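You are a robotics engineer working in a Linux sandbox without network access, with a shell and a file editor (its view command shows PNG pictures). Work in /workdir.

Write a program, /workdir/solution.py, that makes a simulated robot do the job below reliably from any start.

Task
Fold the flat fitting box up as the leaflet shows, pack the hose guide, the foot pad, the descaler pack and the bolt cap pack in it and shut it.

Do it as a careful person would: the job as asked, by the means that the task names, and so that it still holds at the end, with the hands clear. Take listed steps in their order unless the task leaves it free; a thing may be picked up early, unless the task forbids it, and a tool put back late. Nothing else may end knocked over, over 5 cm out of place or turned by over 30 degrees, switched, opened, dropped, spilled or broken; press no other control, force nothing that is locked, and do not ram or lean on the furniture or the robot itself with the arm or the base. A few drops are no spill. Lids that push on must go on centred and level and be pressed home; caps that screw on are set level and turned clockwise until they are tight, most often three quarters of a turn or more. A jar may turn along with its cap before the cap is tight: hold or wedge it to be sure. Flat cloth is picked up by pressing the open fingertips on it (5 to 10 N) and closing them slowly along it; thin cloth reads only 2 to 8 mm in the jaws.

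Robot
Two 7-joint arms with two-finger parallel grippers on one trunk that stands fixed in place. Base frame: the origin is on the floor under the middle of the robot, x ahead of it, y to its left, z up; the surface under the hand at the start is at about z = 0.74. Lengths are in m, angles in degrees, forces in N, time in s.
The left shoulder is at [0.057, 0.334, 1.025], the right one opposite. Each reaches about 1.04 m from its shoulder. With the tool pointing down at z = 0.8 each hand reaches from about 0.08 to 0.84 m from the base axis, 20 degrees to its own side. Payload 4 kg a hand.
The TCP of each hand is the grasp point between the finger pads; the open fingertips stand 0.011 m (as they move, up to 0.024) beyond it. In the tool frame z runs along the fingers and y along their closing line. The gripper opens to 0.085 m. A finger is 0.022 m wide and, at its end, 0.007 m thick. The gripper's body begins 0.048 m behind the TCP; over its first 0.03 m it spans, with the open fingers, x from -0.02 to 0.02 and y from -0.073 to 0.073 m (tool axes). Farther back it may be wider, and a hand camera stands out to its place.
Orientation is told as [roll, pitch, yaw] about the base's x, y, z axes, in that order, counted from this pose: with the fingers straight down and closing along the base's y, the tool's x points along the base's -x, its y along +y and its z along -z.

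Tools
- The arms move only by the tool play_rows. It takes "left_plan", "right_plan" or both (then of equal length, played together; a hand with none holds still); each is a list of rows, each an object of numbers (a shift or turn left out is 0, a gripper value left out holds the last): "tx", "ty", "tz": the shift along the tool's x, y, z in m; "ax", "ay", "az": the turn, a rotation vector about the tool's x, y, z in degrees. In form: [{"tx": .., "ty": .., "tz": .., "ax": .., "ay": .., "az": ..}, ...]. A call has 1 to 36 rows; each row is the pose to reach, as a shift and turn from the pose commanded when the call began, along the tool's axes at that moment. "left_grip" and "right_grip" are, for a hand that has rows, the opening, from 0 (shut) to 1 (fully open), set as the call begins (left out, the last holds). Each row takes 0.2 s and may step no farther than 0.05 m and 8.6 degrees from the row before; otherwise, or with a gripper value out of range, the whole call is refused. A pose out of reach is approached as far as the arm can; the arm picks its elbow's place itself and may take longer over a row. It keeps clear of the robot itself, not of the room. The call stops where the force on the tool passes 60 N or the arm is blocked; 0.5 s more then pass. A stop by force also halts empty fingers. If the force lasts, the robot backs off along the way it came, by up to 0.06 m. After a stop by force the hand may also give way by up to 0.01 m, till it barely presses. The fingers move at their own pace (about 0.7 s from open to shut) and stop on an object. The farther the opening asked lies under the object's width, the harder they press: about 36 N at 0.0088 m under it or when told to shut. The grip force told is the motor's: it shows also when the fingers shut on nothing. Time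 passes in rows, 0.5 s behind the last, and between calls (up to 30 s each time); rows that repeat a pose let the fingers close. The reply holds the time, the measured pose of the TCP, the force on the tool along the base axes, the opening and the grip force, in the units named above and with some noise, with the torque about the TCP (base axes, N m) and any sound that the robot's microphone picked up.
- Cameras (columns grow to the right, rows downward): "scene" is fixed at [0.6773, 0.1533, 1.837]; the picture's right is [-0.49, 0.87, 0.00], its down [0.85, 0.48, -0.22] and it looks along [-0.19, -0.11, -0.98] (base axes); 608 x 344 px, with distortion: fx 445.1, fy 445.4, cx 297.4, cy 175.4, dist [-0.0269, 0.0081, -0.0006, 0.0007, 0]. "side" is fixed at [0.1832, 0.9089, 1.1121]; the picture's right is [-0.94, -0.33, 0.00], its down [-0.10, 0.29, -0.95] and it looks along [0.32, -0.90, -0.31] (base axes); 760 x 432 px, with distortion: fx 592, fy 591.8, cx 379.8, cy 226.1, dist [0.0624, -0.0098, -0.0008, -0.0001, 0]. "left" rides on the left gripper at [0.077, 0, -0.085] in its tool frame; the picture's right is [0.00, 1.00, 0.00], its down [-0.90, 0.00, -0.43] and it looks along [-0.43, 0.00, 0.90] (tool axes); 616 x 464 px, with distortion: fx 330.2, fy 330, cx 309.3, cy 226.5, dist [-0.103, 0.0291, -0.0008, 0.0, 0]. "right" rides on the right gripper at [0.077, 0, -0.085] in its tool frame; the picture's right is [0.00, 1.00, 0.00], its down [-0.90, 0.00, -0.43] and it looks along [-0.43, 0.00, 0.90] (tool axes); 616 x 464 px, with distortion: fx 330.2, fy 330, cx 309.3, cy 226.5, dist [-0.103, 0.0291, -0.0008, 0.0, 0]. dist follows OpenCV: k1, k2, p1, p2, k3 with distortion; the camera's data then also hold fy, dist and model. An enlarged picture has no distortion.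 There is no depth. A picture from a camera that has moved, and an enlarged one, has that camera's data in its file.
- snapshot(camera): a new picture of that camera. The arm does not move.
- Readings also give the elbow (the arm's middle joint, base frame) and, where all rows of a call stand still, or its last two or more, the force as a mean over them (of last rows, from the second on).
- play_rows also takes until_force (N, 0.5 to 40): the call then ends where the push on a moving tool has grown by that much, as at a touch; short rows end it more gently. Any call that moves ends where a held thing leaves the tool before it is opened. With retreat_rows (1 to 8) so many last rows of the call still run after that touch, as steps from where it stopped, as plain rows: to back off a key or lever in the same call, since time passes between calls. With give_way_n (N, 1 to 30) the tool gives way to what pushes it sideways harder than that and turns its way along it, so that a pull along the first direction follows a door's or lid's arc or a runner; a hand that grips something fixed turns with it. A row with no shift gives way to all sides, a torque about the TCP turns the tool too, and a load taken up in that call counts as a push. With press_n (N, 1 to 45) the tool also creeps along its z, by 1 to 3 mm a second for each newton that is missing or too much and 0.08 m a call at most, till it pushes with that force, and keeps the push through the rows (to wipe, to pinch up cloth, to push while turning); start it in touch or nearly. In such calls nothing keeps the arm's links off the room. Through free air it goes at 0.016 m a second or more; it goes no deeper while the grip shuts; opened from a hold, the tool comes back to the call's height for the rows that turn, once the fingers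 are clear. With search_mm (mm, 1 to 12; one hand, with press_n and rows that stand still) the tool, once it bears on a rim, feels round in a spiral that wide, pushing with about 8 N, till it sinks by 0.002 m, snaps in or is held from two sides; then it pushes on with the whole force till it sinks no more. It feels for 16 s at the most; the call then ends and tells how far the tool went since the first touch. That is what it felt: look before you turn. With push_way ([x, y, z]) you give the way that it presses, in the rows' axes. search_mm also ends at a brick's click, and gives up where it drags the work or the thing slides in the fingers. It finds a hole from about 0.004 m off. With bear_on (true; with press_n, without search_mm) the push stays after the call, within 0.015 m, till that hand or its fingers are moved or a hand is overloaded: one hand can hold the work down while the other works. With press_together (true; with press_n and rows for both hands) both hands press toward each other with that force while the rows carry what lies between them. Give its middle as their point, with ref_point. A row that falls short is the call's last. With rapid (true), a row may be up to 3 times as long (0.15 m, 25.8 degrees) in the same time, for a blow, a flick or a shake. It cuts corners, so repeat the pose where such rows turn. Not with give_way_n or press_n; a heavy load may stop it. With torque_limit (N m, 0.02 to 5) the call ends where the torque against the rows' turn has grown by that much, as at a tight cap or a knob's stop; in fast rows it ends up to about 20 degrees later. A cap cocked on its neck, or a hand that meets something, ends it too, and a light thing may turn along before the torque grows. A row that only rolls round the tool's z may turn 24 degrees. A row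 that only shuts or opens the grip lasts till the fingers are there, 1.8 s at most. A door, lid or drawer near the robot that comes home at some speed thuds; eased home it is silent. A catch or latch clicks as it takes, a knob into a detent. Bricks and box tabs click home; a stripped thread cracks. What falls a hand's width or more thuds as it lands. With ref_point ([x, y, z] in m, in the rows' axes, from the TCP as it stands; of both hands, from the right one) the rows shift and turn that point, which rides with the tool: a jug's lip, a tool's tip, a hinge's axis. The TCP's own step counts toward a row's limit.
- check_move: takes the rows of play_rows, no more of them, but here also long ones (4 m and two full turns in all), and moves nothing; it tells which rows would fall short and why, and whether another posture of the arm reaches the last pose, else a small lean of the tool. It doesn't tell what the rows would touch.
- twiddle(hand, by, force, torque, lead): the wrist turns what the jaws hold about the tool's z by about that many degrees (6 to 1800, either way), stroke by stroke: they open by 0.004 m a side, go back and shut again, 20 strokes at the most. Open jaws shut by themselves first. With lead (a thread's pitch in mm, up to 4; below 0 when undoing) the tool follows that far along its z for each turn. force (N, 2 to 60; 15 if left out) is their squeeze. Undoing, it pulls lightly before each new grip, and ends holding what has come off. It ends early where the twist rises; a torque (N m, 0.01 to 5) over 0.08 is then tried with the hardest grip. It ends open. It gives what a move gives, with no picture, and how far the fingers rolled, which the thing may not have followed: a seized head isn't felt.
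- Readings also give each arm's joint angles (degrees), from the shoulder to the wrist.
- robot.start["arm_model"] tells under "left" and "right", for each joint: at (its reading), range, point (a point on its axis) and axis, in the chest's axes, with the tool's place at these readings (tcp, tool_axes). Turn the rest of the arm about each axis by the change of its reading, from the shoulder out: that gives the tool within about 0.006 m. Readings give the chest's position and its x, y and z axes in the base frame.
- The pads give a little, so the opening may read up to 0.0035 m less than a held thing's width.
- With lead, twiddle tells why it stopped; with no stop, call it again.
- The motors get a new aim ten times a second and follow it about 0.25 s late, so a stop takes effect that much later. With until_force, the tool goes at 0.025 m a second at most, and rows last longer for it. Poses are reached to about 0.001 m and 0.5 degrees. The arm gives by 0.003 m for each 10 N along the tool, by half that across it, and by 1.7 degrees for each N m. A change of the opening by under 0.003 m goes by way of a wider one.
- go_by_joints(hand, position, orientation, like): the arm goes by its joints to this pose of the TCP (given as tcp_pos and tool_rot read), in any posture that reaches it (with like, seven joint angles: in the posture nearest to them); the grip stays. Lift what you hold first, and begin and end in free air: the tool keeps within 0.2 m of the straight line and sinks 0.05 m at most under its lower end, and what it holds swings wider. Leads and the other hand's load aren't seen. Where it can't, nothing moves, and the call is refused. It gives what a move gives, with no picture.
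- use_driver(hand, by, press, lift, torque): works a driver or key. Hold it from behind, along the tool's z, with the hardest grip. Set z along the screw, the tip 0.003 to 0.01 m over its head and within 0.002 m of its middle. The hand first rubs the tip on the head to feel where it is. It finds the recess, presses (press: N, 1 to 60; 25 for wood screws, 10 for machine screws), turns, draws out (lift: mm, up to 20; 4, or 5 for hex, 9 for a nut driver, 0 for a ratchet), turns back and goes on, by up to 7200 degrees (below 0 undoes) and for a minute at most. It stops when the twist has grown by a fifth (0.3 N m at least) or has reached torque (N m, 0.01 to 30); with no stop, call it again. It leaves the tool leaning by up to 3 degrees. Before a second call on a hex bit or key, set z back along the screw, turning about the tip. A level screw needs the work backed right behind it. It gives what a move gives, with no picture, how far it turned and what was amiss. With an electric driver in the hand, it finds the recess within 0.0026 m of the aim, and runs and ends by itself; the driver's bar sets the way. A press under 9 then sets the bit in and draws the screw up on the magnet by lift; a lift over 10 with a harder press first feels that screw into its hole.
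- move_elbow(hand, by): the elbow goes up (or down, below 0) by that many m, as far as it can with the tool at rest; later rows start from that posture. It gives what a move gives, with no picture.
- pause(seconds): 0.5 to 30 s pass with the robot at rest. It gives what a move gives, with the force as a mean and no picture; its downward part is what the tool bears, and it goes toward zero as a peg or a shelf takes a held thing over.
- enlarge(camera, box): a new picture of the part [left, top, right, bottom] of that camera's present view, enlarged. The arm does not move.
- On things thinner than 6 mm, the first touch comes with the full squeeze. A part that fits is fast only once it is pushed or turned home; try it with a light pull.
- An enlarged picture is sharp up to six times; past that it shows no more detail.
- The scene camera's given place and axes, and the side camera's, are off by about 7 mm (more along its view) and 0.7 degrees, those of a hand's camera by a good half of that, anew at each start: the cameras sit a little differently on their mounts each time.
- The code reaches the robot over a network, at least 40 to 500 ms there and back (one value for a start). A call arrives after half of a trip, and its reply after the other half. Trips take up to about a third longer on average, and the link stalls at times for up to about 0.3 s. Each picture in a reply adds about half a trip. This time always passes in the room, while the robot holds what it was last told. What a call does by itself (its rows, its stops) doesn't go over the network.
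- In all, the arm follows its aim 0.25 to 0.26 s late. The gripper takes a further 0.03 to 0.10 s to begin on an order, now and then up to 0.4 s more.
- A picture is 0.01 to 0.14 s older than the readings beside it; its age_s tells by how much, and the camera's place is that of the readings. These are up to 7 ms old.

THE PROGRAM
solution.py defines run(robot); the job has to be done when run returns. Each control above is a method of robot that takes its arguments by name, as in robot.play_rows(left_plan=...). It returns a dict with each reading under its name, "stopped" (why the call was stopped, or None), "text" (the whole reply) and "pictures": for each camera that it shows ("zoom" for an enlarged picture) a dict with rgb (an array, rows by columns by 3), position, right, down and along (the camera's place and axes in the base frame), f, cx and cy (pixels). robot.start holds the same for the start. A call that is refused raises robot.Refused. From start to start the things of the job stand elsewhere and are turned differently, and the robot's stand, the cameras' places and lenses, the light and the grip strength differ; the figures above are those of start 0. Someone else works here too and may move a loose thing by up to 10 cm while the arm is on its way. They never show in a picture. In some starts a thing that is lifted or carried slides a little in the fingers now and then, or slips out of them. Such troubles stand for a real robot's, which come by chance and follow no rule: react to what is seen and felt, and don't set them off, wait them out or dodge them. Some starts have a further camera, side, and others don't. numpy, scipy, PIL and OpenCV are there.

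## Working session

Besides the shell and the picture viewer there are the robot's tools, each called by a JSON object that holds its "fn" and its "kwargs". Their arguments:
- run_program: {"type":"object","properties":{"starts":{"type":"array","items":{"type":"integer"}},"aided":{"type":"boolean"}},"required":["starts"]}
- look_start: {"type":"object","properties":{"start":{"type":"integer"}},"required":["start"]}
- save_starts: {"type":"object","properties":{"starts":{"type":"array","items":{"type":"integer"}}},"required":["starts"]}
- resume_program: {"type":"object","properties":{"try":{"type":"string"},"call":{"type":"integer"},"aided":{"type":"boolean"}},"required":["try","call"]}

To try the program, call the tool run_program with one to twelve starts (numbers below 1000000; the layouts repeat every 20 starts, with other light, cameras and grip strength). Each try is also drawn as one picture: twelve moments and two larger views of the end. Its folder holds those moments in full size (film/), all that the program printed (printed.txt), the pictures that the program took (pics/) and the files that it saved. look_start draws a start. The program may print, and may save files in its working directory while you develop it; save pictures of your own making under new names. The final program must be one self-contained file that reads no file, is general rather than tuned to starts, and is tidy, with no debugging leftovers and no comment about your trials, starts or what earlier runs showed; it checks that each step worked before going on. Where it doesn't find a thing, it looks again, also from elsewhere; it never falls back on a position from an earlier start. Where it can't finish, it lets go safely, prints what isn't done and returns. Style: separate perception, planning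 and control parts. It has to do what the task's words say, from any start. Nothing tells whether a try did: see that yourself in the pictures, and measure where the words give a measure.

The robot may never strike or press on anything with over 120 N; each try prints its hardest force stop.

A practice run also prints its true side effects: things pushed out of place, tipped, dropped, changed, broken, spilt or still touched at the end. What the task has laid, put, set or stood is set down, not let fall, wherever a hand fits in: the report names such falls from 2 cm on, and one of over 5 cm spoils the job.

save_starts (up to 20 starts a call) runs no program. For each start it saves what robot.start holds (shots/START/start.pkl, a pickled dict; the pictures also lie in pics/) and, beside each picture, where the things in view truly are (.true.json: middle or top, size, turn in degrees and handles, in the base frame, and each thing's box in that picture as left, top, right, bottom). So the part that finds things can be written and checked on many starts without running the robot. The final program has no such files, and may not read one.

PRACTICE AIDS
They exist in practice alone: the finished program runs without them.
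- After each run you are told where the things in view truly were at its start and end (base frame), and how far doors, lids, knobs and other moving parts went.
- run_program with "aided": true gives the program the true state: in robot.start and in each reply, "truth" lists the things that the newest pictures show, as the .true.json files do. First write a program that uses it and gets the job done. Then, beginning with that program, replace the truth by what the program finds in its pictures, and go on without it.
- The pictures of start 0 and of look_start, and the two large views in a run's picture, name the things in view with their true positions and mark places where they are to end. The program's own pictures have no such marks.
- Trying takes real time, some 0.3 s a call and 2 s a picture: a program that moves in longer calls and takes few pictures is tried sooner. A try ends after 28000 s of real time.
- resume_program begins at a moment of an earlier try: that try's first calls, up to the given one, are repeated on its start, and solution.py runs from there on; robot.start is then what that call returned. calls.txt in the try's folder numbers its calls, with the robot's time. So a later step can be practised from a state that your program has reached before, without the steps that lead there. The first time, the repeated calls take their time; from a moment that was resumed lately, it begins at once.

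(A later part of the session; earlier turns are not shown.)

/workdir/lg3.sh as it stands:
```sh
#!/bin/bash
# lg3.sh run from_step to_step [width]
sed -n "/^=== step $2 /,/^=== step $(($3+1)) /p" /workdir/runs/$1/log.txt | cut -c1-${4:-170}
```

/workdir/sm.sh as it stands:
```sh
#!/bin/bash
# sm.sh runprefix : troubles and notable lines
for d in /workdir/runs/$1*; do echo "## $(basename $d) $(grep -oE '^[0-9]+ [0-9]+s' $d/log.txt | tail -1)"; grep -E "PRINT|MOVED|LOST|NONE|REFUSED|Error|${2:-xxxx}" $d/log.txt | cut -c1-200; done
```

{"fn": "run_program", "kwargs": {"starts": [115,114,116,117,118,130], "aided": true}}

```text
start 115: the program ran to its end; ended at 860 s after 551 calls; force stops 0; side effects: none; picture: runs/060_start115/film.png
truly, at the start (base frame, m): flat fitting box middle [0.422, 0.162, 0.75], turned -178.0 degrees; hose guide middle [0.38, 0.466, 0.757], turned 9.0 degrees; flat fitting box inside top [0.422, 0.16, 0.752], turned -178.0 degrees; foot pad middle [0.276, 0.444, 0.757], turned 130.0 degrees; descaler pack middle [0.587, -0.269, 0.757], turned -123.0 degrees; bolt cap pack middle [0.315, -0.248, 0.757], turned -102.0 degrees; flat fitting box right lid wing middle [0.325, -0.056, 0.75], turned to 0.0 degrees (shut 90.0, open 0.0); flat fitting box lid middle [0.43, -0.049, 0.75], turned to 0.0 degrees (shut 90.0, open 0.0); flat fitting box back wall middle [0.426, 0.054, 0.75], turned to -0.0 degrees (shut 90.0, open 0.0); flat fitting box right back ear middle [0.311, 0.05, 0.75], turned to 0.0 degrees (shut 90.0, open 0.0); flat fitting box lid flap middle [0.433, -0.147, 0.75], turned to 0.0 degrees (shut 90.0, open 0.0); flat fitting box inner wall middle [0.416, 0.33, 0.75], turned to -0.0 degrees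 (shut 90.0, open 0.0); flat fitting box left lid wing middle [0.535, -0.049, 0.75], turned to 0.0 degrees (shut 90.0, open 0.0); flat fitting box wall top middle [0.417, 0.3, 0.75], turned to -0.0 degrees (shut 90.0, open 0.0); flat fitting box front wall middle [0.418, 0.27, 0.75], turned to -0.0 degrees (shut 90.0, open 0.0); flat fitting box left back ear middle [0.542, 0.059, 0.75], turned to 0.0 degrees (shut 90.0, open 0.0)
truly, at the end (base frame, m): flat fitting box middle [0.421, 0.173, 0.75], turned -175.0 degrees; hose guide middle [0.451, 0.209, 0.76], turned 9.0 degrees; flat fitting box inside top [0.422, 0.171, 0.752], turned -175.0 degrees; foot pad middle [0.455, 0.147, 0.76], turned 115.0 degrees; descaler pack middle [0.387, 0.139, 0.76], turned -85.0 degrees; bolt cap pack middle [0.38, 0.202, 0.76], turned -85.0 degrees; flat fitting box wall top middle [0.415, 0.251, 0.803], turned to 92.6 degrees (shut 90.0, open 0.0); flat fitting box front wall middle [0.414, 0.254, 0.777], turned to 89.5 degrees (shut 90.0, open 0.0); flat fitting box back wall middle [0.428, 0.09, 0.777], turned to 87.6 degrees (shut 90.0, open 0.0); flat fitting box lid flap middle [0.415, 0.243, 0.781], turned to 87.1 degrees (shut 90.0, open 0.0); flat fitting box inner wall middle [0.415, 0.247, 0.777], turned to 86.8 degrees (shut 90.0, open 0.0); flat fitting box left front ear middle [0.474, 0.256, 0.777], turned to 89.6 degrees (shut 90.0, open 0.0); flat fitting box right front ear middle [0.355, 0.246, 0.777], turned to 89.6 degrees (shut 90.0, open 0.0); flat fitting box right back ear middle [0.368, 0.09, 0.777], turned to 89.5 degrees (shut 90.0, open 0.0); flat fitting box left back ear middle [0.488, 0.1, 0.777], turned to 89.5 degrees (shut 90.0, open 0.0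); flat fitting box lid middle [0.422, 0.166, 0.803], turned to 92.5 degrees (shut 90.0, open 0.0)
truly, parts that move: flat fitting box right lid wing turns from 90 (shut) to 0 (open) degrees: 0 at the start, 0 to 152.8 on the way, 88 at the end; flat fitting box lid turns from 90 (shut) to 0 (open) degrees: 0 at the start, -0.6 to 92.5 on the way, 92.5 at the end; flat fitting box back wall turns from 90 (shut) to 0 (open) degrees: -0 at the start, -0.2 to 90.5 on the way, 87.6 at the end; flat fitting box right back ear turns from 90 (shut) to 0 (open) degrees: 0 at the start, -76.6 to 162.4 on the way, 89.5 at the end; flat fitting box lid flap turns from 90 (shut) to 0 (open) degrees: 0 at the start, 0 to 102 on the way, 87.1 at the end; flat fitting box inner wall turns from 90 (shut) to 0 (open) degrees: -0 at the start, -0 to 129.4 on the way, 86.8 at the end; flat fitting box left lid wing turns from 90 (shut) to 0 (open) degrees: 0 at the start, 0 to 155.4 on the way, 88 at the end; flat fitting box wall top turns from 90 (shut) to 0 (open) degrees: -0 at the start, -0 to 93.7 on the way, 92.6 at the end
Trouble in "fold the near front ear": a move was stopped: out of reach, approached as far as the arm can: row 1 (row 1: joint 4 at its end (1 is at the shoulder); short by 0.012 m and 1.0 degrees)
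Trouble in "fold the near front ear": a move was stopped: out of reach, approached as far as the arm can: row 1 (row 1: joint 4 at its end (1 is at the shoulder); short by 0.009 m and 1.0 degrees)
Trouble in "fold the near front ear": a move was stopped: out of reach, approached as far as the arm can: row 1 (row 1: joint 4 at its end (1 is at the shoulder); short by 0.017 m and 1.0 degrees)
Trouble in "fold the near front ear": a move was stopped: out of reach, approached as far as the arm can: row 1 (row 1: joint 4 at its end (1 is at the shoulder); short by 0.009 m and 1.0 degrees)
Trouble in "pack the hose guide": the fingers missed the hose guide
DONE

start 114: the program ran to its end; ended at 691 s after 476 calls; force stops 1, the hardest at 60 N; side effects: none; picture: runs/060_start114/film.png
truly, at the start (base frame, m): flat fitting box middle [0.497, 0.077, 0.75], turned -179.0 degrees; hose guide middle [0.567, 0.385, 0.757], turned 179.0 degrees; flat fitting box inside top [0.497, 0.076, 0.752], turned -179.0 degrees; foot pad middle [0.438, 0.336, 0.757], turned 19.0 degrees; descaler pack middle [0.645, -0.363, 0.757], turned -104.0 degrees; bolt cap pack middle [0.363, -0.319, 0.757], turned -93.0 degrees; flat fitting box inner wall middle [0.495, 0.245, 0.75], turned to 0.0 degrees (shut 90.0, open 0.0); flat fitting box wall top middle [0.495, 0.215, 0.75], turned to -0.0 degrees (shut 90.0, open 0.0); flat fitting box front wall middle [0.495, 0.186, 0.75], turned to -0.0 degrees (shut 90.0, open 0.0); flat fitting box right front ear middle [0.38, 0.183, 0.75], turned to -0.0 degrees (shut 90.0, open 0.0); flat fitting box left front ear middle [0.611, 0.186, 0.75], turned to -0.0 degrees (shut 90.0, open 0.0); flat fitting box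 right lid wing middle [0.394, -0.139, 0.75], turned to 0.0 degrees (shut 90.0, open 0.0); flat fitting box lid middle [0.499, -0.134, 0.75], turned to 0.0 degrees (shut 90.0, open 0.0); flat fitting box right side middle [0.381, 0.076, 0.75], turned to 0.0 degrees (shut 90.0, open 0.0); flat fitting box lid flap middle [0.5, -0.232, 0.75], turned to 0.0 degrees (shut 90.0, open 0.0); flat fitting box left side middle [0.612, 0.079, 0.75], turned to -0.0 degrees (shut 90.0, open 0.0)
truly, at the end (base frame, m): flat fitting box middle [0.497, 0.081, 0.75], turned -175.0 degrees; hose guide middle [0.531, 0.115, 0.76], turned -177.0 degrees; flat fitting box inside top [0.497, 0.08, 0.752], turned -175.0 degrees; foot pad middle [0.532, 0.049, 0.76], turned 5.0 degrees; descaler pack middle [0.462, 0.047, 0.76], turned -85.0 degrees; bolt cap pack middle [0.458, 0.112, 0.76], turned -86.0 degrees; flat fitting box wall top middle [0.49, 0.16, 0.803], turned to 91.0 degrees (shut 90.0, open 0.0); flat fitting box back wall middle [0.504, -0.001, 0.777], turned to 87.6 degrees (shut 90.0, open 0.0); flat fitting box front wall middle [0.489, 0.163, 0.777], turned to 89.5 degrees (shut 90.0, open 0.0); flat fitting box lid flap middle [0.491, 0.151, 0.783], turned to 87.8 degrees (shut 90.0, open 0.0); flat fitting box inner wall middle [0.49, 0.156, 0.777], turned to 88.2 degrees (shut 90.0, open 0.0); flat fitting box left back ear middle [0.564, 0.009, 0.777], turned to 89.5 degrees (shut 90.0, open 0.0); flat fitting box right front ear middle [0.43, 0.154, 0.777], turned to 89.6 degrees (shut 90.0, open 0.0); flat fitting box right back ear middle [0.444, -0.002, 0.777], turned to 89.5 degrees (shut 90.0, open 0.0); flat fitting box left front ear middle [0.549,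 0.165, 0.777], turned to 89.6 degrees (shut 90.0, open 0.0); flat fitting box lid middle [0.498, 0.074, 0.804], turned to 91.9 degrees (shut 90.0, open 0.0)
truly, parts that move: flat fitting box inner wall turns from 90 (shut) to 0 (open) degrees: 0 at the start, 0 to 128.5 on the way, 88.2 at the end; flat fitting box wall top turns from 90 (shut) to 0 (open) degrees: -0 at the start, -0 to 92.3 on the way, 91 at the end; flat fitting box front wall turns from 90 (shut) to 0 (open) degrees: -0 at the start, -0 to 90.6 on the way, 89.5 at the end; flat fitting box right front ear turns from 90 (shut) to 0 (open) degrees: -0 at the start, -76.5 to 150 on the way, 89.6 at the end; flat fitting box left front ear turns from 90 (shut) to 0 (open) degrees: -0 at the start, -78.7 to 148.6 on the way, 89.6 at the end; flat fitting box right lid wing turns from 90 (shut) to 0 (open) degrees: 0 at the start, 0 to 155.6 on the way, 88.4 at the end; flat fitting box lid turns from 90 (shut) to 0 (open) degrees: 0 at the start, -0.7 to 91.9 on the way, 91.9 at the end; flat fitting box right side turns from 90 (shut) to 0 (open) degrees: 0 at the start, 0 to 160.4 on the way, 89.5 at the end
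Trouble in "fold the near side": a move was stopped: stopped in row 3 (left hand): the force on the tool passed its limit at 60 N (the readings are from after the stop); the commanded pose is now the measured one
Trouble in "roll the front wall": the rolled wall is not between the fingers
DONE

start 116: the program ran to its end; ended at 699 s after 434 calls; force stops 0; side effects: none; picture: runs/060_start116/film.png
truly, at the start (base frame, m): flat fitting box middle [0.432, 0.071, 0.75], turned -179.0 degrees; hose guide middle [0.565, 0.281, 0.757], turned 19.0 degrees; flat fitting box inside top [0.432, 0.069, 0.752], turned -179.0 degrees; foot pad middle [0.449, 0.412, 0.757], turned 73.0 degrees; descaler pack middle [0.463, -0.377, 0.757], turned 35.0 degrees; bolt cap pack middle [0.548, -0.314, 0.757], turned 80.0 degrees; flat fitting box inner wall middle [0.43, 0.238, 0.75], turned to -0.0 degrees (shut 90.0, open 0.0); flat fitting box wall top middle [0.431, 0.209, 0.75], turned to -0.0 degrees (shut 90.0, open 0.0); flat fitting box front wall middle [0.431, 0.179, 0.75], turned to -0.0 degrees (shut 90.0, open 0.0); flat fitting box left front ear middle [0.546, 0.179, 0.75], turned to -0.0 degrees (shut 90.0, open 0.0); flat fitting box lid middle [0.434, -0.141, 0.75], turned to 0.0 degrees (shut 90.0, open 0.0); flat fitting box right front ear middle [0.315, 0.177, 0.75], turned to -0.0 degrees (shut 90.0, open 0.0); flat fitting box back wall middle [0.433, -0.038, 0.75], turned to -0.0 degrees (shut 90.0, open 0.0); flat fitting box left lid wing middle [0.539, -0.143, 0.75], turned to 0.0 degrees (shut 90.0, open 0.0); flat fitting box lid flap middle [0.435, -0.239, 0.75], turned to 0.0 degrees (shut 90.0, open 0.0); flat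 fitting box right lid wing middle [0.329, -0.145, 0.75], turned to 0.0 degrees (shut 90.0, open 0.0)
truly, at the end (base frame, m): flat fitting box middle [0.43, 0.076, 0.75], turned -178.0 degrees; hose guide middle [0.462, 0.107, 0.76], turned 3.0 degrees; flat fitting box inside top [0.43, 0.074, 0.752], turned -178.0 degrees; foot pad middle [0.464, 0.046, 0.76], turned 58.0 degrees; descaler pack middle [0.395, 0.044, 0.76], turned 92.0 degrees; bolt cap pack middle [0.39, 0.108, 0.76], turned 92.0 degrees; flat fitting box wall top middle [0.427, 0.154, 0.803], turned to 92.2 degrees (shut 90.0, open 0.0); flat fitting box back wall middle [0.433, -0.007, 0.777], turned to 87.5 degrees (shut 90.0, open 0.0); flat fitting box front wall middle [0.427, 0.158, 0.777], turned to 89.5 degrees (shut 90.0, open 0.0); flat fitting box lid flap middle [0.428, 0.146, 0.783], turned to 87.8 degrees (shut 90.0, open 0.0); flat fitting box inner wall middle [0.427, 0.15, 0.777], turned to 87.1 degrees (shut 90.0, open 0.0); flat fitting box left front ear middle [0.487, 0.156, 0.777], turned to 89.6 degrees (shut 90.0, open 0.0); flat fitting box left back ear middle [0.493, -0.001, 0.777], turned to 89.5 degrees (shut 90.0, open 0.0); flat fitting box right back ear middle [0.373, -0.005, 0.777], turned to 89.5 degrees (shut 90.0, open 0.0); flat fitting box right front ear middle [0.367, 0.152, 0.777], turned to 89.6 degrees (shut 90.0, open 0.0); flat fitting box lid middle [0.43, 0.069, 0.804], turned to 91.8 degrees (shut 90.0, open 0.0)
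truly, parts that move: flat fitting box inner wall turns from 90 (shut) to 0 (open) degrees: -0 at the start, -0 to 127 on the way, 87.1 at the end; flat fitting box wall top turns from 90 (shut) to 0 (open) degrees: -0 at the start, -0 to 92.6 on the way, 92.2 at the end; flat fitting box front wall turns from 90 (shut) to 0 (open) degrees: -0 at the start, -0.1 to 90.5 on the way, 89.5 at the end; flat fitting box left front ear turns from 90 (shut) to 0 (open) degrees: -0 at the start, -78.7 to 147.1 on the way, 89.6 at the end; flat fitting box lid turns from 90 (shut) to 0 (open) degrees: 0 at the start, -0.8 to 91.8 on the way, 91.8 at the end; flat fitting box right front ear turns from 90 (shut) to 0 (open) degrees: -0 at the start, -76.5 to 145.5 on the way, 89.6 at the end; flat fitting box back wall turns from 90 (shut) to 0 (open) degrees: -0 at the start, -0.2 to 90.5 on the way, 87.5 at the end; flat fitting box left lid wing turns from 90 (shut) to 0 (open) degrees: 0 at the start, 0 to 153.8 on the way, 88.2 at the end
Trouble in "pack the descaler pack": a move was stopped: stopped in row 35 (right hand): the held thing left the tool; the commanded pose is now the measured one
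DONE

start 117: the program ran to its end; ended at 603 s after 434 calls; force stops 0; side effects: none; picture: runs/060_start117/film.png
truly, at the start (base frame, m): flat fitting box middle [0.487, 0.02, 0.75], turned 178.0 degrees; hose guide middle [0.524, 0.39, 0.757], turned -19.0 degrees; flat fitting box inside top [0.487, 0.018, 0.752], turned 178.0 degrees; foot pad middle [0.377, 0.323, 0.757], turned 101.0 degrees; descaler pack middle [0.587, -0.348, 0.757], turned 179.0 degrees; bolt cap pack middle [0.525, -0.479, 0.757], turned 89.0 degrees; flat fitting box inner wall middle [0.493, 0.187, 0.75], turned to -0.0 degrees (shut 90.0, open 0.0); flat fitting box wall top middle [0.492, 0.158, 0.75], turned to -0.0 degrees (shut 90.0, open 0.0); flat fitting box front wall middle [0.491, 0.128, 0.75], turned to -0.0 degrees (shut 90.0, open 0.0); flat fitting box left front ear middle [0.606, 0.123, 0.75], turned to -0.0 degrees (shut 90.0, open 0.0); flat fitting box right front ear middle [0.375, 0.131, 0.75], turned to -0.0 degrees (shut 90.0, open 0.0); flat fitting box lid middle [0.48, -0.191, 0.75], turned to 0.0 degrees (shut 90.0, open 0.0); flat fitting box lid flap middle [0.477, -0.29, 0.75], turned to 0.0 degrees (shut 90.0, open 0.0); flat fitting box left lid wing middle [0.585, -0.198, 0.75], turned to 0.0 degrees (shut 90.0, open 0.0); flat fitting box left side middle [0.603, 0.016, 0.75], turned to -0.0 degrees (shut 90.0, open 0.0); flat fitting box right lid wing middle [0.375, -0.191, 0.75], turned to 0.0 degrees (shut 90.0, open 0.0)
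truly, at the end (base frame, m): flat fitting box middle [0.481, 0.03, 0.75], turned 179.0 degrees; hose guide middle [0.515, 0.063, 0.76], turned 2.0 degrees; flat fitting box inside top [0.481, 0.028, 0.752], turned 179.0 degrees; foot pad middle [0.513, -0.003, 0.76], turned 88.0 degrees; descaler pack middle [0.445, -0.001, 0.76], turned -91.0 degrees; bolt cap pack middle [0.444, 0.062, 0.76], turned 90.0 degrees; flat fitting box wall top middle [0.482, 0.108, 0.803], turned to 92.8 degrees (shut 90.0, open 0.0); flat fitting box front wall middle [0.482, 0.111, 0.777], turned to 89.5 degrees (shut 90.0, open 0.0); flat fitting box back wall middle [0.48, -0.053, 0.777], turned to 87.6 degrees (shut 90.0, open 0.0); flat fitting box lid flap middle [0.482, 0.1, 0.782], turned to 87.5 degrees (shut 90.0, open 0.0); flat fitting box inner wall middle [0.482, 0.104, 0.777], turned to 86.5 degrees (shut 90.0, open 0.0); flat fitting box left front ear middle [0.542, 0.107, 0.777], turned to 89.6 degrees (shut 90.0, open 0.0); flat fitting box left back ear middle [0.54, -0.05, 0.777], turned to 89.5 degrees (shut 90.0, open 0.0); flat fitting box right front ear middle [0.423, 0.109, 0.777], turned to 89.6 degrees (shut 90.0, open 0.0); flat fitting box right back ear middle [0.421, -0.048, 0.777], turned to 89.5 degrees (shut 90.0, open 0.0); flat fitting box lid middle [0.481, 0.022, 0.804], turned to 92.2 degrees (shut 90.0, open 0.0)
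truly, parts that move: flat fitting box inner wall turns from 90 (shut) to 0 (open) degrees: -0 at the start, -0 to 128.5 on the way, 86.5 at the end; flat fitting box wall top turns from 90 (shut) to 0 (open) degrees: -0 at the start, -0 to 93.2 on the way, 92.8 at the end; flat fitting box front wall turns from 90 (shut) to 0 (open) degrees: -0 at the start, -0.2 to 90.6 on the way, 89.5 at the end; flat fitting box left front ear turns from 90 (shut) to 0 (open) degrees: -0 at the start, -78.6 to 148.4 on the way, 89.6 at the end; flat fitting box right front ear turns from 90 (shut) to 0 (open) degrees: -0 at the start, -74.7 to 149.7 on the way, 89.6 at the end; flat fitting box lid turns from 90 (shut) to 0 (open) degrees: 0 at the start, -0.8 to 92.2 on the way, 92.2 at the end; flat fitting box lid flap turns from 90 (shut) to 0 (open) degrees: 0 at the start, 0 to 105.3 on the way, 87.5 at the end; flat fitting box left lid wing turns from 90 (shut) to 0 (open) degrees: 0 at the start, 0 to 156.1 on the way, 88.3 at the end
Trouble in "pack the foot pad": the fingers missed the foot pad
DONE

start 118: the program ran to its end; ended at 573 s after 416 calls; force stops 0; side effects: none; picture: runs/060_start118/film.png
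truly, at the start (base frame, m): flat fitting box middle [0.44, 0.061, 0.75], turned -178.0 degrees; hose guide middle [0.409, 0.297, 0.757], turned 141.0 degrees; flat fitting box inside top [0.44, 0.059, 0.752], turned -178.0 degrees; foot pad middle [0.33, 0.402, 0.757], turned 122.0 degrees; descaler pack middle [0.417, -0.439, 0.757], turned 119.0 degrees; bolt cap pack middle [0.37, -0.353, 0.757], turned 125.0 degrees; flat fitting box inner wall middle [0.433, 0.228, 0.75], turned to -0.0 degrees (shut 90.0, open 0.0); flat fitting box wall top middle [0.434, 0.199, 0.75], turned to -0.0 degrees (shut 90.0, open 0.0); flat fitting box front wall middle [0.435, 0.169, 0.75], turned to -0.0 degrees (shut 90.0, open 0.0); flat fitting box left front ear middle [0.551, 0.173, 0.75], turned to -0.0 degrees (shut 90.0, open 0.0); flat fitting box right front ear middle [0.32, 0.163, 0.75], turned to -0.0 degrees (shut 90.0, open 0.0); flat fitting box lid middle [0.449, -0.15, 0.75], turned to 0.0 degrees (shut 90.0, open 0.0); flat fitting box left side middle [0.555, 0.066, 0.75], turned to -0.0 degrees (shut 90.0, open 0.0); flat fitting box back wall middle [0.444, -0.048, 0.75], turned to -0.0 degrees (shut 90.0, open 0.0); flat fitting box right lid wing middle [0.344, -0.158, 0.75], turned to 0.0 degrees (shut 90.0, open 0.0); flat fitting box lid flap middle [0.453, -0.249, 0.75], turned to 0.0 degrees (shut 90.0, open 0.0)
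truly, at the end (base frame, m): flat fitting box middle [0.436, 0.066, 0.75], turned -176.0 degrees; hose guide middle [0.466, 0.1, 0.76], turned -178.0 degrees; flat fitting box inside top [0.436, 0.064, 0.752], turned -176.0 degrees; foot pad middle [0.469, 0.037, 0.76], turned 106.0 degrees; descaler pack middle [0.401, 0.033, 0.76], turned 94.0 degrees; bolt cap pack middle [0.395, 0.096, 0.76], turned 94.0 degrees; flat fitting box wall top middle [0.431, 0.144, 0.803], turned to 93.1 degrees (shut 90.0, open 0.0); flat fitting box front wall middle [0.43, 0.147, 0.777], turned to 89.5 degrees (shut 90.0, open 0.0); flat fitting box back wall middle [0.442, -0.017, 0.777], turned to 87.5 degrees (shut 90.0, open 0.0); flat fitting box lid flap middle [0.431, 0.136, 0.784], turned to 88.0 degrees (shut 90.0, open 0.0); flat fitting box inner wall middle [0.431, 0.14, 0.777], turned to 86.2 degrees (shut 90.0, open 0.0); flat fitting box left front ear middle [0.49, 0.148, 0.777], turned to 89.6 degrees (shut 90.0, open 0.0); flat fitting box right front ear middle [0.371, 0.14, 0.777], turned to 89.6 degrees (shut 90.0, open 0.0); flat fitting box left back ear middle [0.501, -0.008, 0.777], turned to 89.5 degrees (shut 90.0, open 0.0); flat fitting box right back ear middle [0.382, -0.017, 0.777], turned to 89.5 degrees (shut 90.0, open 0.0); flat fitting box lid middle [0.436, 0.059, 0.805], turned to 91.6 degrees (shut 90.0, open 0.0)
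truly, parts that move: flat fitting box inner wall turns from 90 (shut) to 0 (open) degrees: -0 at the start, -0 to 125.5 on the way, 86.2 at the end; flat fitting box wall top turns from 90 (shut) to 0 (open) degrees: -0 at the start, -0 to 93.5 on the way, 93.1 at the end; flat fitting box front wall turns from 90 (shut) to 0 (open) degrees: -0 at the start, -0.2 to 90.5 on the way, 89.5 at the end; flat fitting box left front ear turns from 90 (shut) to 0 (open) degrees: -0 at the start, -78.6 to 148.7 on the way, 89.6 at the end; flat fitting box right front ear turns from 90 (shut) to 0 (open) degrees: -0 at the start, -75.7 to 151.6 on the way, 89.6 at the end; flat fitting box lid turns from 90 (shut) to 0 (open) degrees: 0 at the start, -1 to 91.6 on the way, 91.6 at the end; flat fitting box left side turns from 90 (shut) to 0 (open) degrees: -0 at the start, -0 to 161.1 on the way, 89.6 at the end; flat fitting box back wall turns from 90 (shut) to 0 (open) degrees: -0 at the start, -0.2 to 90.5 on the way, 87.5 at the end
DONE

start 130: the program ran to its end; ended at 719 s after 426 calls; force stops 0; side effects: none; picture: runs/060_start130/film.png
truly, at the start (base frame, m): flat fitting box middle [0.455, 0.208, 0.75], turned 177.0 degrees; hose guide middle [0.589, 0.426, 0.757], turned 3.0 degrees; flat fitting box inside top [0.455, 0.207, 0.752], turned 177.0 degrees; foot pad middle [0.471, 0.473, 0.757], turned 38.0 degrees; descaler pack middle [0.453, -0.174, 0.757], turned -6.0 degrees; bolt cap pack middle [0.584, -0.191, 0.757], turned 86.0 degrees; flat fitting box right lid wing middle [0.339, -0.001, 0.75], turned to 0.0 degrees (shut 90.0, open 0.0); flat fitting box inner wall middle [0.463, 0.376, 0.75], turned to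 -0.0 degrees (shut 90.0, open 0.0); flat fitting box lid middle [0.444, -0.003, 0.75], turned to 0.0 degrees (shut 90.0, open 0.0); flat fitting box wall top middle [0.462, 0.346, 0.75], turned to -0.0 degrees (shut 90.0, open 0.0); flat fitting box left front ear middle [0.576, 0.31, 0.75], turned to -0.0 degrees (shut 90.0, open 0.0); flat fitting box lid flap middle [0.439, -0.101, 0.75], turned to 0.0 degrees (shut 90.0, open 0.0); flat fitting box front wall middle [0.46, 0.316, 0.75], turned to -0.0 degrees (shut 90.0, open 0.0); flat fitting box right back ear middle [0.334, 0.107, 0.75], turned to 0.0 degrees (shut 90.0, open 0.0); flat fitting box back wall middle [0.449, 0.1, 0.75], turned to -0.0 degrees (shut 90.0, open 0.0); flat fitting box left lid wing middle [0.549, -0.011, 0.75], turned to 0.0 degrees (shut 90.0, open 0.0)
truly, at the end (base frame, m): flat fitting box middle [0.456, 0.216, 0.75], turned 178.0 degrees; hose guide middle [0.488, 0.248, 0.76], turned -1.0 degrees; flat fitting box inside top [0.456, 0.214, 0.752], turned 178.0 degrees; foot pad middle [0.487, 0.182, 0.76], turned 23.0 degrees; descaler pack middle [0.419, 0.184, 0.76], turned 88.0 degrees; bolt cap pack middle [0.421, 0.252, 0.76], turned 89.0 degrees; flat fitting box wall top middle [0.458, 0.295, 0.803], turned to 93.1 degrees (shut 90.0, open 0.0); flat fitting box back wall middle [0.453, 0.133, 0.777], turned to 87.5 degrees (shut 90.0, open 0.0); flat fitting box front wall middle [0.459, 0.298, 0.777], turned to 89.5 degrees (shut 90.0, open 0.0); flat fitting box lid flap middle [0.458, 0.286, 0.784], turned to 87.9 degrees (shut 90.0, open 0.0); flat fitting box inner wall middle [0.458, 0.291, 0.777], turned to 86.1 degrees (shut 90.0, open 0.0); flat fitting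 box left back ear middle [0.513, 0.136, 0.777], turned to 89.5 degrees (shut 90.0, open 0.0); flat fitting box right back ear middle [0.394, 0.14, 0.777], turned to 89.5 degrees (shut 90.0, open 0.0); flat fitting box left front ear middle [0.518, 0.293, 0.777], turned to 89.6 degrees (shut 90.0, open 0.0); flat fitting box right front ear middle [0.399, 0.296, 0.777], turned to 89.6 degrees (shut 90.0, open 0.0); flat fitting box lid middle [0.456, 0.209, 0.805], turned to 91.6 degrees (shut 90.0, open 0.0)
truly, parts that move: flat fitting box right lid wing turns from 90 (shut) to 0 (open) degrees: 0 at the start, 0 to 152.1 on the way, 88 at the end; flat fitting box inner wall turns from 90 (shut) to 0 (open) degrees: -0 at the start, -0 to 126.4 on the way, 86.1 at the end; flat fitting box lid turns from 90 (shut) to 0 (open) degrees: 0 at the start, -0.5 to 91.6 on the way, 91.6 at the end; flat fitting box wall top turns from 90 (shut) to 0 (open) degrees: -0 at the start, -0 to 94.6 on the way, 93.1 at the end; flat fitting box left front ear turns from 90 (shut) to 0 (open) degrees: -0 at the start, -77.6 to 149.7 on the way, 89.6 at the end; flat fitting box lid flap turns from 90 (shut) to 0 (open) degrees: 0 at the start, 0 to 103.7 on the way, 87.9 at the end; flat fitting box front wall turns from 90 (shut) to 0 (open) degrees: -0 at the start, -0 to 90.6 on the way, 89.5 at the end; flat fitting box right back ear turns from 90 (shut) to 0 (open) degrees: 0 at the start, -75 to 161.5 on the way, 89.5 at the end
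DONE
```

```bash
cd /workdir; ./lg3.sh 060_start115 6 6 210 | head -32; echo; ./lg3.sh 060_start114 2 2 200 | head -24; grep -E "ELBOW|LIMIT" runs/060_start1{14,16,17,18,30}/log.txt | cut -c1-220
```

```text
=== step 6 fold the near front ear after call 143
     CHECK left hand would fall short: row 1 (row 1: joint 4 at its end (1 is at the shoulder); short by 0.022 m and 0.0 degrees; no clear posture reaches the la
     CHECK left hand would fall short: row 1 (row 1: joint 4 at its end (1 is at the shoulder); short by 0.025 m and 1.0 degrees; no clear posture reaches the la
     CHECK left hand would fall short: row 1 (row 1: joint 4 at its end (1 is at the shoulder); short by 0.023 m and 1.0 degrees; no clear posture reaches the la
     CHECK left hand would fall short: row 1 (row 1: joint 4 at its end (1 is at the shoulder); short by 0.021 m and 1.0 degrees; no clear posture reaches the la
148 243s fold_ear:1388 | l [-132.7 88.9 74.7] F[0.3 0.3 -0.9] w0 LIMIT [-67.5 39.4 -66.2 144.8 18.5 18. 150.7]
     >> left hand out of reach, approached as far as the arm can: row 1 (row 1: joint 4 at its end (1 is at the shoulder); short by 0.021 m and 0.0 degrees)
149 245s fold_ear:1389 | l [-133.1 89.2 72.5] F[-0.2 0.2 0.8] w0 SHORT 106 4 LIMIT [-68.7 42.7 -69.6 145. 30.4 19.2 138.1]
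     >> left hand out of reach, approached as far as the arm can: row 1 (row 1: joint 4 at its end (1 is at the shoulder); short by 0.018 m and 0.0 degrees)
150 246s fold_ear:1389 | l [-131.9 89.5 70.8] F[0.3 0.6 0.1] w0 SHORT 104 4 LIMIT [-69.2 45.5 -72.1 144.9 38.8 20.8 129. ]
     >> left hand out of reach, approached as far as the arm can: row 1 (row 1: joint 4 at its end (1 is at the shoulder); short by 0.011 m and 0.0 degrees)
151 248s fold_ear:1389 | l [-131. 90.2 61.1] F[-0.2 0.1 -0.1] w0 SHORT 99 4 LIMIT [-70.4 63.2 -86.1 144.9 65.9 37.4 97.6]
     >> left hand out of reach, approached as far as the arm can: row 1 (row 1: joint 4 at its end (1 is at the shoulder); short by 0.009 m and 0.0 degrees)
152 249s fold_ear:1389 | l [-130.4 90.2 54.4] F[0.1 0.4 -0.5] w0 SHORT 95 4 LIMIT [-69.8 66.3 -86.6 145.2 69.6 39.6 94.3]
     >> left hand out of reach, approached as far as the arm can: row 1 (row 1: joint 4 at its end (1 is at the shoulder); short by 0.012 m and 1.0 degrees)
153 250s fold_ear:1389 | l [-129.6 90.5 43.5] F[0.2 0.2 0.1] w0 SHORT 91 3 LIMIT [-68.8 70.3 -86.2 144.9 72.9 42.6 92.6]
PRINT Trouble in "fold the near front ear": a move was stopped: out of reach, approached as far as the arm can: row 1 (row 1: joint 4 at its end (1 is at the shoulder); short by 0.012 m and 1.0 degrees)
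154 251s withdraw:1303 | l [-129.6 90.6 43.5] F[-0.3 0.2 -0. ] w0 LIMIT [-68.8 70.2 -86.2 144.9 72.9 42.5 92.5]
155 253s withdraw:1305 | l [-130.8 131.3 154.5] F[-0.2 0.1 0.4] w0
156 255s withdraw:1303 | r [0.5 -34.7 4.4] F[-0.3 -1.5 5.3] w0
157 258s withdraw:1305 | r [-0.2 -87.5 128.1] F[-0.1 0. 0.2] w0
158 261s view_from:1217 | l [0.8 110. 240.5] F[0.4 -0.1 0.3] w0 | r [0.8 -268.9 240.4] F[-0.3 -0.4 0.4] w0
  LOOK 19 look_afresh:1226 [422. 163.4 749.4] 3.5 ag 1.00 ns=88 nfe=-42 | err [-0. 0.4 0.4] -0.5 tilt 0 ns=88 nfe=-42
162 267s hold:1269 | r [0.1 -34.8 124.4] F[-0.1 0.3 -0.1] w0 | l [61. 130.8 125.5] F[0.4 0. -0.4] w0
  LOOK 20 hold:1270 [421.6 163.4 749.4] 3.6 ag 1.00 | err [-0.4 0.4 0.4] -0.4 tilt 0 
166 271s hold:1273 | r [0.6 -35.4 12.2] F[-0.3 0.3 0.5] w0
167 273s hold:1275 | r [1.4 -34.9 2.9] F[-8.2 -12.2 41.4] w0
168 275s hold:1276 | r [1.5 -34.8 3. ] F[-0.8 -0.4 40.1] w0
  LOOK 21 hold:1277 [421.6 163.6 749.4] 3.6 ag 1.00 | err [-0.4 -0.4 0.4] -0.4 tilt 0 
     CHECK left hand would fall short: row 1 (row 1: joint 4 at its end (1 is at the shoulder); short by 0.019 m and 0.0 degrees; no clear posture reaches the la
     CHECK left hand would fall short: row 1 (row 1: joint 4 at its end (1 is at the shoulder); short by 0.021 m and 0.0 degrees; no clear posture reaches the la
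     CHECK left hand would fall short: row 1 (row 1: joint 4 at its end (1 is at the shoulder); short by 0.019 m and 1.0 degrees; no clear posture reaches the la

=== step 2 fold the near side after call 59
60 85s rise:1289 | r [-1.5 -43.8 23.9] F[-0.1 -0.1 0. ] w0
61 87s rise:1290 | r [-2.2 -43.6 125.5] F[-0.5 0.5 -0.3] w0
62 90s hold:1269 | l [-0. 46.4 123.8] F[-0.3 -0.4 -0.3] w0 | r [-90. -51. 124.6] F[-0.2 0.1 -0.2] w0
  LOOK 10 hold:1270 [493.5 77.9 749.2] 1.3 ag 0.84 | err [-0.5 0.9 0.2] 0.3 tilt 0 
66 93s hold:1273 | l [-0.6 45.3 12.5] F[-0.2 0.4 -0.5] w0
67 95s hold:1275 | l [0.1 45.7 4. ] F[-8. 6. 42.4] w0
68 96s hold:1276 | l [0.1 45.7 4. ] F[1.4 -0.9 43.4] w0
  LOOK 11 hold:1277 [492.1 77.9 749.2] 1.6 ag 0.78 | err [-1.9 0.9 0.2] 0.6 tilt 0 
73 100s lift_edge:1315 | r [-147.8 -36.1 74.8] F[0.2 -0. -0.3] w85
74 102s lift_edge:1316 | r [-148. -37.2 4.8] F[-0.6 -0.4 -0.4] w85
75 104s lift_edge:1317 | r [-148.2 -36.9 -2.4] F[-0. -0.1 3. ] w85
76 107s lift_edge:1321 | r [-143. -36.6 -2.7] F[-14. -1.5 6.4] w86
     >> stopped in row 3 (left hand): the force on the tool passed its limit at 60 N (the readings are from after the stop); the commanded pose is now the measured one
77 108s lift_edge:1322 | r [-138.3 -36.2 1.7] F[-0.5 0.4 0.1] w85 SHORT 53 0
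PRINT Trouble in "fold the near side": a move was stopped: stopped in row 3 (left hand): the force on the tool passed its limit at 60 N (the readings are from after the stop); the commanded pose is no
78 110s withdraw:1303 | l [7.1 43.6 6. ] F[-0.1 -0.1 0.3] w0
79 112s withdraw:1305 | l [6.3 104.7 125.8] F[-0.2 0.4 0.5] w0
80 114s withdraw:1303 | r [-138.7 -36.5 1.5] F[0.1 0. 0. ] w85
81 116s withdraw:1305 | r [-145.2 -37.5 142.2] F[-0.2 -0.4 0.5] w85
82 120s view_from:1217 | l [-0.7 110.6 240.7] F[-0.5 0.2 0.3] w0 | r [-0.7 -269.3 239. ] F[-0. -0.2 0.3] w85
  LOOK 12 look_afresh:1226 [496.9 77.1 749.2] 1.9 ag 0.90 ns=-3 nfe=1 nbe=3 | err [-0.1 1.1 0.2] -0.1 tilt 0 nfe=0
86 127s hold:1269 | l [-0.9 47. 126.1] F[0. -0.2 -0.2] w0 | r [-90.1 -49. 125.3] F[0.3 0.3 -0.1] w85
  LOOK 13 hold:1270 [496.3 77.6 749.2] 2.0 ag 0.92 | err [-0.7 1.6 0.2] 0.0 tilt 0 
runs/060_start116/log.txt:201 336s hold:1276 | l [0.2 -170.3 4. ] F[0.4 -0.6 42.2] w0 LIMIT [8.7 54.5 -35.5 108.2 -43.9 4.4 15.5]
runs/060_start116/log.txt:413 665s tuck_flap:1504 | r [-36.2 -270.7 36.9] F[0.1 -0.2 -0.2] w0 ELBOW [-181. -675. 511.]
runs/060_start116/log.txt:414 669s tuck_flap:1505 | r [-37.7 -75.6 111.1] F[0.3 -1.2 -0.7] w0 LIMIT [-5.2 32. -45.6 126.8 9. 2.7 142.7]
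runs/060_start117/log.txt:413 574s tuck_flap:1504 | r [-36.2 -269.8 33.4] F[0.7 0.2 0.7] w0 ELBOW [-217. -662. 498.]
runs/060_start118/log.txt:203 293s hold:1276 | l [-1. -171. 4.] F[0.9 -0.5 42.3] w0 LIMIT [11.3 54.2 -33.6 106.1 -41. 4.8 9.4]
runs/060_start118/log.txt:395 544s tuck_flap:1504 | r [-36.7 -268.3 36.8] F[0.3 -0.1 -0.6] w0 ELBOW [-208. -669. 502.]
runs/060_start130/log.txt:404 683s tuck_flap:1504 | r [-36.3 -268.8 35.9] F[-0.7 -0.1 0.5] w0 LIMIT [-22.9 54.9 -51.9 130.3 -16.5 -7.9 152.4] ELBOW [-62. -690. 521.]
runs/060_start130/log.txt:413 696s tuck_flap:1508 | r [-36.2 87.9 65.7] F[0.1 -1. -0.3] w0 ELBOW [-317. -163. 397.]
```

```bash
cd /workdir; ./lg3.sh 060_start114 7 7 150 | sed -n '10,32p'; for r in 060_start1{14,15,16,17,18,30}; do echo "# $r"; ./lg3.sh $r 7 7 150 | grep -E "heard|press_tabs_home:14(5[2-9]|6)" | sed -E 's/.*\| r \[[^ ]+ ([^ ]+) ([^]]+)\] F\[[^ ]+ ([^ ]+) ([^]]+)\].*/(\1 \2 F\4)/' | tr '\n' ' '; echo; done; grep -h "raise_lid" runs/060*/log.txt | grep LOOK | cut -c1-160; ./sm.sh 060 | grep -E "leaflet|##"
```

```text
189 273s raise_front:1404 | l [52.8 221.7 64.4] F[0.1 0.1 0.5] w0
190 277s raise_front:1405 | l [52.3 62.3 75.9] F[-0.8 1.5 3.4] w0
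192 282s raise_front:1407 | l [52.1 143.7 123.6] F[-0.3 0.5 0.6] w0
  LOOK 24 raise_front:1409 [498.9 78.4 749.2] 3.2 ag 0.94 front=46 inner=38 | err [-0.1 0.4 0.2] 0.2 tilt 0 inner=32
196 288s roll_front:1418 | l [51.3 150.8 120.2] F[0.3 -0.2 0.2] w36
197 292s roll_front:1419 | l [54.2 87.8 43. ] F[-0.1 3.8 10.8] w40
198 294s roll_front:1423 | l [54.4 68.4 36.1] F[-1. 1.2 15. ] w36
199 296s roll_front:1423 | l [54.2 69. 35.3] F[-4.2 -0.8 23.5] w34
200 297s roll_front:1423 | l [54.5 69.6 34.1] F[-3.4 -4.9 22.2] w34
201 300s roll_front:1423 | l [54.5 71.5 34. ] F[-1. -5.6 15.7] w28
PRINT Trouble in "roll the front wall": the rolled wall is not between the fingers
202 300s withdraw:1298 | l [54.5 77.7 31.7] F[1.3 4. -0.8] w10
203 303s withdraw:1299 | l [54.3 77.4 32.1] F[0. 0.1 0.4] w85
204 304s withdraw:1303 | l [55.1 74.1 32.5] F[-0.2 0.6 0.4] w85
205 307s withdraw:1305 | l [52. 74.7 164.6] F[-0. -0.3 0.6] w85
206 308s withdraw:1303 | r [0.6 -34.6 5. ] F[-1. 0.1 3.2] w0
207 311s withdraw:1305 | r [-1.9 -87.1 128.9] F[-0.4 -0.1 0.4] w0
208 317s view_from:1217 | l [-0.1 111.6 239.5] F[0. 0.2 0.1] w85 | r [-1.2 -268.3 241.5] F[0.2 0.2 0. ] w0
  LOOK 25 look_afresh:1226 [499.5 79. 749.2] 3.3 ag 1.00 front=55 inner=86 | err [0.5 1. 0.2] 0.3 tilt 0 front=52 ridge=24 inner=73
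212 325s hold:1269 | r [0.9 -35.9 122.7] F[0.1 0.4 -0.5] w0 | l [61.2 128.4 126.9] F[-0.1 -0.2 -0. ] w85
  LOOK 26 hold:1270 [498.4 78.3 749.2] 3.3 ag 0.93 | err [-0.6 0.3 0.2] 0.3 tilt 0 ridge=24 inner=73
216 327s hold:1273 | r [0.3 -35.9 14.2] F[0.1 0.5 -0.6] w0
217 329s hold:1275 | r [1.7 -35.4 3.4] F[-8.4 -8.4 39.7] w0
# 060_start114
     >> heard: click, click 
# 060_start115
     >> heard: click, click 
# 060_start116
     >> heard: click, click 
# 060_start117
     >> heard: click, click 
# 060_start118
     >> heard: click, click 
# 060_start130
     >> heard: click, click 
  LOOK 39 raise_lid:1480 [505.3 82.1 749.2] 3.5 ag 0.93 back=26 lid=4 flap=56 | err [1.3 1.1 0.2] -0.5 tilt 0 flap=59
  LOOK 45 raise_lid:1480 [425.8 172. 749.4] 4.0 ag 0.93 back=28 lid=2 flap=57 | err [-0.2 -0. 0.4] 0.0 tilt 0 flap=58
  LOOK 33 raise_lid:1480 [435.1 73.6 749.4] 2.1 ag 0.94 back=28 lid=0 flap=60 | err [2.1 -0.4 0.4] -0.9 tilt 0 flap=60
  LOOK 33 raise_lid:1480 [484.9 27.7 749.3] -0.9 ag 0.96 back=27 lid=2 flap=60 | err [0.9 -0.3 0.3] 0.1 tilt 0 flap=60
  LOOK 33 raise_lid:1480 [440.7 65.1 749.5] 3.8 ag 0.93 back=25 lid=3 flap=58 | err [0.7 0.1 0.5] -0.2 tilt 0 flap=58
  LOOK 33 raise_lid:1480 [458.4 217.1 750.5] -2.1 ag 0.92 back=29 lid=0 flap=48 | err [1.4 1.1 1.5] -0.1 tilt 0 flap=49
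## 060_start114 473 690s
## 060_start115 548 859s
## 060_start116 431 698s
## 060_start117 431 603s
## 060_start118 413 572s
## 060_start130 423 717s
```

```bash
cd /workdir; for r in 060_start1{14,15,16,17,18,30}; do echo "# $r"; ./lg3.sh $r 7 7 150 | grep -E "heard|press_tabs_home.*\| r|roll_front:1423|ridge=" | sed -E 's/.*\| r \[[^ ]+ ([^ ]+) ([^]]+)\] F\[[^ ]+ ([^ ]+) ([^]]+)\].*/(\1 \2 F\4)/; s/.*\| l \[[^ ]+ ([^ ]+) ([^]]+)\] F\[[^ ]+ ([^ ]+) ([^]]+)\] (w[0-9]+).*/<\2 F\4 \5>/; s/.*(ridge=[0-9]+).*/\1/; s/ +>> heard: //' | tr '\n' ' '; echo; done; ./sm.sh 060 "missed" | grep -vE "0\.8[0-9]+\]" | head -30
```

```text
# 060_start114
<36.1 F15.  w36> <35.3 F23.5 w34> <34.1 F22.2 w34> <34.  F15.7 w28> ridge=24 ridge=24 ridge=24 <28.4 F2.4 w30> <22.3 F1.6 w22> <19.8 F0.2 w13> <19.5 F-5.  w9> (74.3 68.7 F-0.8) (75.4 60.4 F14.9) (76. 60.2 F25.2) (76.3 59.9 F35.9) (76. 59.5 F45.3) (76. 69.7 F-0.6) (77. 60.6 F15.2) (78.1 60.4 F24.7) click, click (77.1 58.1 F34.2) (77.1 58.  F45. ) ridge=80 
# 060_start115
ridge=4 <31.2 F3.8 w30> <31.3 F1.5 w31> <27.3 F6.7 w23> <24.7 F3.6 w18> <24.2 F-5.2 w11> (76.1 69.5 F-0.4) (77.9 60.2 F16.2) (79.5 59.6 F23.5) click, click (79. 58.1 F34.3) (78.8 56.9 F44. ) 
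# 060_start116
<28.9 F2.1 w30> <25.3 F8.4 w25> <23.  F6.3 w16> <21.9 F-5.  w9> (77. 72.  F-0.6) (77.4 60.8 F14.7) (78.9 60.8 F25.7) click, click (77.5 58.  F35.7) (77. 56.8 F44.6) 
# 060_start117
<35.4 F12.7 w36> <35.1 F22.2 w30> <29.6 F18.  w15> <26.8 F5.  w10> (74.5 69.6 F-0.5) (76. 60.1 F15.4) (76.6 60.  F26.8) (76.8 59.9 F36.3) click, click (75.9 57.4 F44.1) ridge=84 
# 060_start118
<30.7 F9.2 w29> <26.4 F12.  w23> <22.1 F5.6 w16> <21.5 F-2.9 w9> (75.3 70.6 F-0.7) (76.3 60.1 F14.8) (77.9 60.  F23.8) click, click (77.5 57.8 F34.6) (77.3 57.5 F44.1) ridge=81 
# 060_start130
<29.7 F3.6 w30> <26.  F8.8 w24> <23.6 F6.1 w16> <23.  F-0.1 w10> (73.7 69.3 F-0.5) (75.3 58.7 F14.2) (76.8 58.9 F25.1) (77.4 58.6 F34.4) (76.4 58.4 F1.1) (77.5 68.8 F-0.5) (79. 59.5 F14.3) click, click (80.4 57.2 F23.7) (80.5 56.7 F34.2) (80.5 56.6 F3.5) 
## 060_start114 473 690s
PRINT Trouble in "fold the near side": a move was stopped: stopped in row 3 (left hand): the force on the tool passed its limit at 60 N (the readings are from after the stop); the commanded pose is no
PRINT Trouble in "roll the front wall": the rolled wall is not between the fingers
PRINT DONE
## 060_start115 548 859s
PRINT Trouble in "fold the near front ear": a move was stopped: out of reach, approached as far as the arm can: row 1 (row 1: joint 4 at its end (1 is at the shoulder); short by 0.012 m and 1.0 degree
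PRINT Trouble in "fold the near front ear": a move was stopped: out of reach, approached as far as the arm can: row 1 (row 1: joint 4 at its end (1 is at the shoulder); short by 0.009 m and 1.0 degree
PRINT Trouble in "fold the near front ear": a move was stopped: out of reach, approached as far as the arm can: row 1 (row 1: joint 4 at its end (1 is at the shoulder); short by 0.017 m and 1.0 degree
PRINT Trouble in "fold the near front ear": a move was stopped: out of reach, approached as far as the arm can: row 1 (row 1: joint 4 at its end (1 is at the shoulder); short by 0.009 m and 1.0 degree
PRINT Trouble in "pack the hose guide": the fingers missed the hose guide
     MOVED hose guide [0.38, 0.466, 0.757] [0.369, 0.41, 0.757] 9.0 14.0
PRINT DONE
## 060_start116 431 698s
PRINT Trouble in "pack the descaler pack": a move was stopped: stopped in row 35 (right hand): the held thing left the tool; the commanded pose is now the measured one
     MOVED descaler pack [0.463, -0.377, 0.757] [0.292, -0.022, 0.757] 35.0 166.0
PRINT DONE
## 060_start117 431 603s
PRINT Trouble in "pack the foot pad": the fingers missed the foot pad
     MOVED foot pad [0.377, 0.323, 0.757] [0.398, 0.254, 0.757] 101.0 103.0
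PRINT DONE
## 060_start118 413 572s
     MOVED hose guide [0.409, 0.297, 0.757] [0.407, 0.314, 0.757] 141.0 141.0
PRINT DONE
## 060_start130 423 717s
PRINT DONE
```

```bash
cd /workdir; ./lg3.sh 060_start130 7 7 220 | sed -n '22,52p'; grep -c . runs/060_start130/calls.txt; grep -hE "out of reach" runs/060_start1{14,16,17,18,30}/log.txt | cut -c1-160 | sort | uniq -c
```

```text
179 324s rise:1290 | r [-0.4 -35.6 123.8] F[-0.4 -0.3 0.3] w0
180 327s press_tabs_home:1445 | r [-49.6 73.7 69.3] F[0. 0.1 -0.5] w0
181 329s press_tabs_home:1447 | r [-49.3 75.3 58.7] F[-3.1 -4.6 14.2] w0
182 330s press_tabs_home:1448 | l [52.3 78.6 22.2] F[2.9 0.5 -3.8] w10
183 332s press_tabs_home:1449 | l [52.3 78.8 22.2] F[2.6 1.3 -3.9] w10
184 334s press_tabs_home:1451 | r [-49.5 76.8 58.9] F[-2.3 -4.6 25.1] w0
185 336s press_tabs_home:1451 | r [-49.6 77.4 58.6] F[-3.9 -5.5 34.4] w0
     >> stopped in row 6 (right hand): the arm was blocked; the commanded pose is now the measured one
186 338s press_tabs_home:1451 | r [-49.9 76.4 58.4] F[-0.3 -2.6 1.1] w0
187 340s rise:1289 | r [-49.5 75.6 76.7] F[-0. -0.2 0.2] w0
188 342s rise:1290 | r [-49.6 74.3 124. ] F[0.1 0.1 -0.6] w0
189 344s press_tabs_home:1445 | r [-53.2 77.5 68.8] F[0.1 0.3 -0.5] w0
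190 346s press_tabs_home:1447 | r [-53. 79. 59.5] F[-3.4 -5.2 14.3] w0
191 347s press_tabs_home:1448 | l [52.5 79.6 22.2] F[1.3 -0.3 1.6] w10
192 349s press_tabs_home:1449 | l [52.1 81.3 22. ] F[1.4 0.3 0.4] w10
     >> heard: click, click
193 351s press_tabs_home:1451 | r [-52.6 80.4 57.2] F[-2.1 -5.3 23.7] w0
194 353s press_tabs_home:1451 | r [-52.6 80.5 56.7] F[-1.7 -5. 34.2] w0
     >> stopped in row 6 (right hand): the arm was blocked; the commanded pose is now the measured one
195 355s press_tabs_home:1451 | r [-52.8 80.5 56.6] F[-0.4 -1.9 3.5] w0
196 357s rise:1289 | r [-53.1 80.2 76.6] F[0.1 -0. 0. ] w0
197 358s rise:1290 | r [-51.7 80.3 124.8] F[-0.1 -0. 0.1] w0
198 360s roll_front:1426 | l [52. 81.4 22. ] F[0.1 0.3 0.2] w10
199 362s roll_front:1427 | l [52. 81.4 22. ] F[-0.1 -0.1 0.1] w30
200 364s roll_front:1429 | l [50.9 82.5 125.9] F[-0.3 0.2 0.2] w30 | r [-78.1 -120.1 124.4] F[0. -0.6 -0.1] w0
  LOOK 22 roll_front:1431 [456.6 216. 750.5] -2.1 ag 1.00 front=89 | err [0.6 1. 1.5] -0.1 tilt 0 front=90
=== step 8 fold the far wing after call 203
426
      1      >> right hand out of reach, approached as far as the arm can: row 2 (row 2: the arm would meet the other arm; short by 0.026 m and 0.0 degrees)
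```

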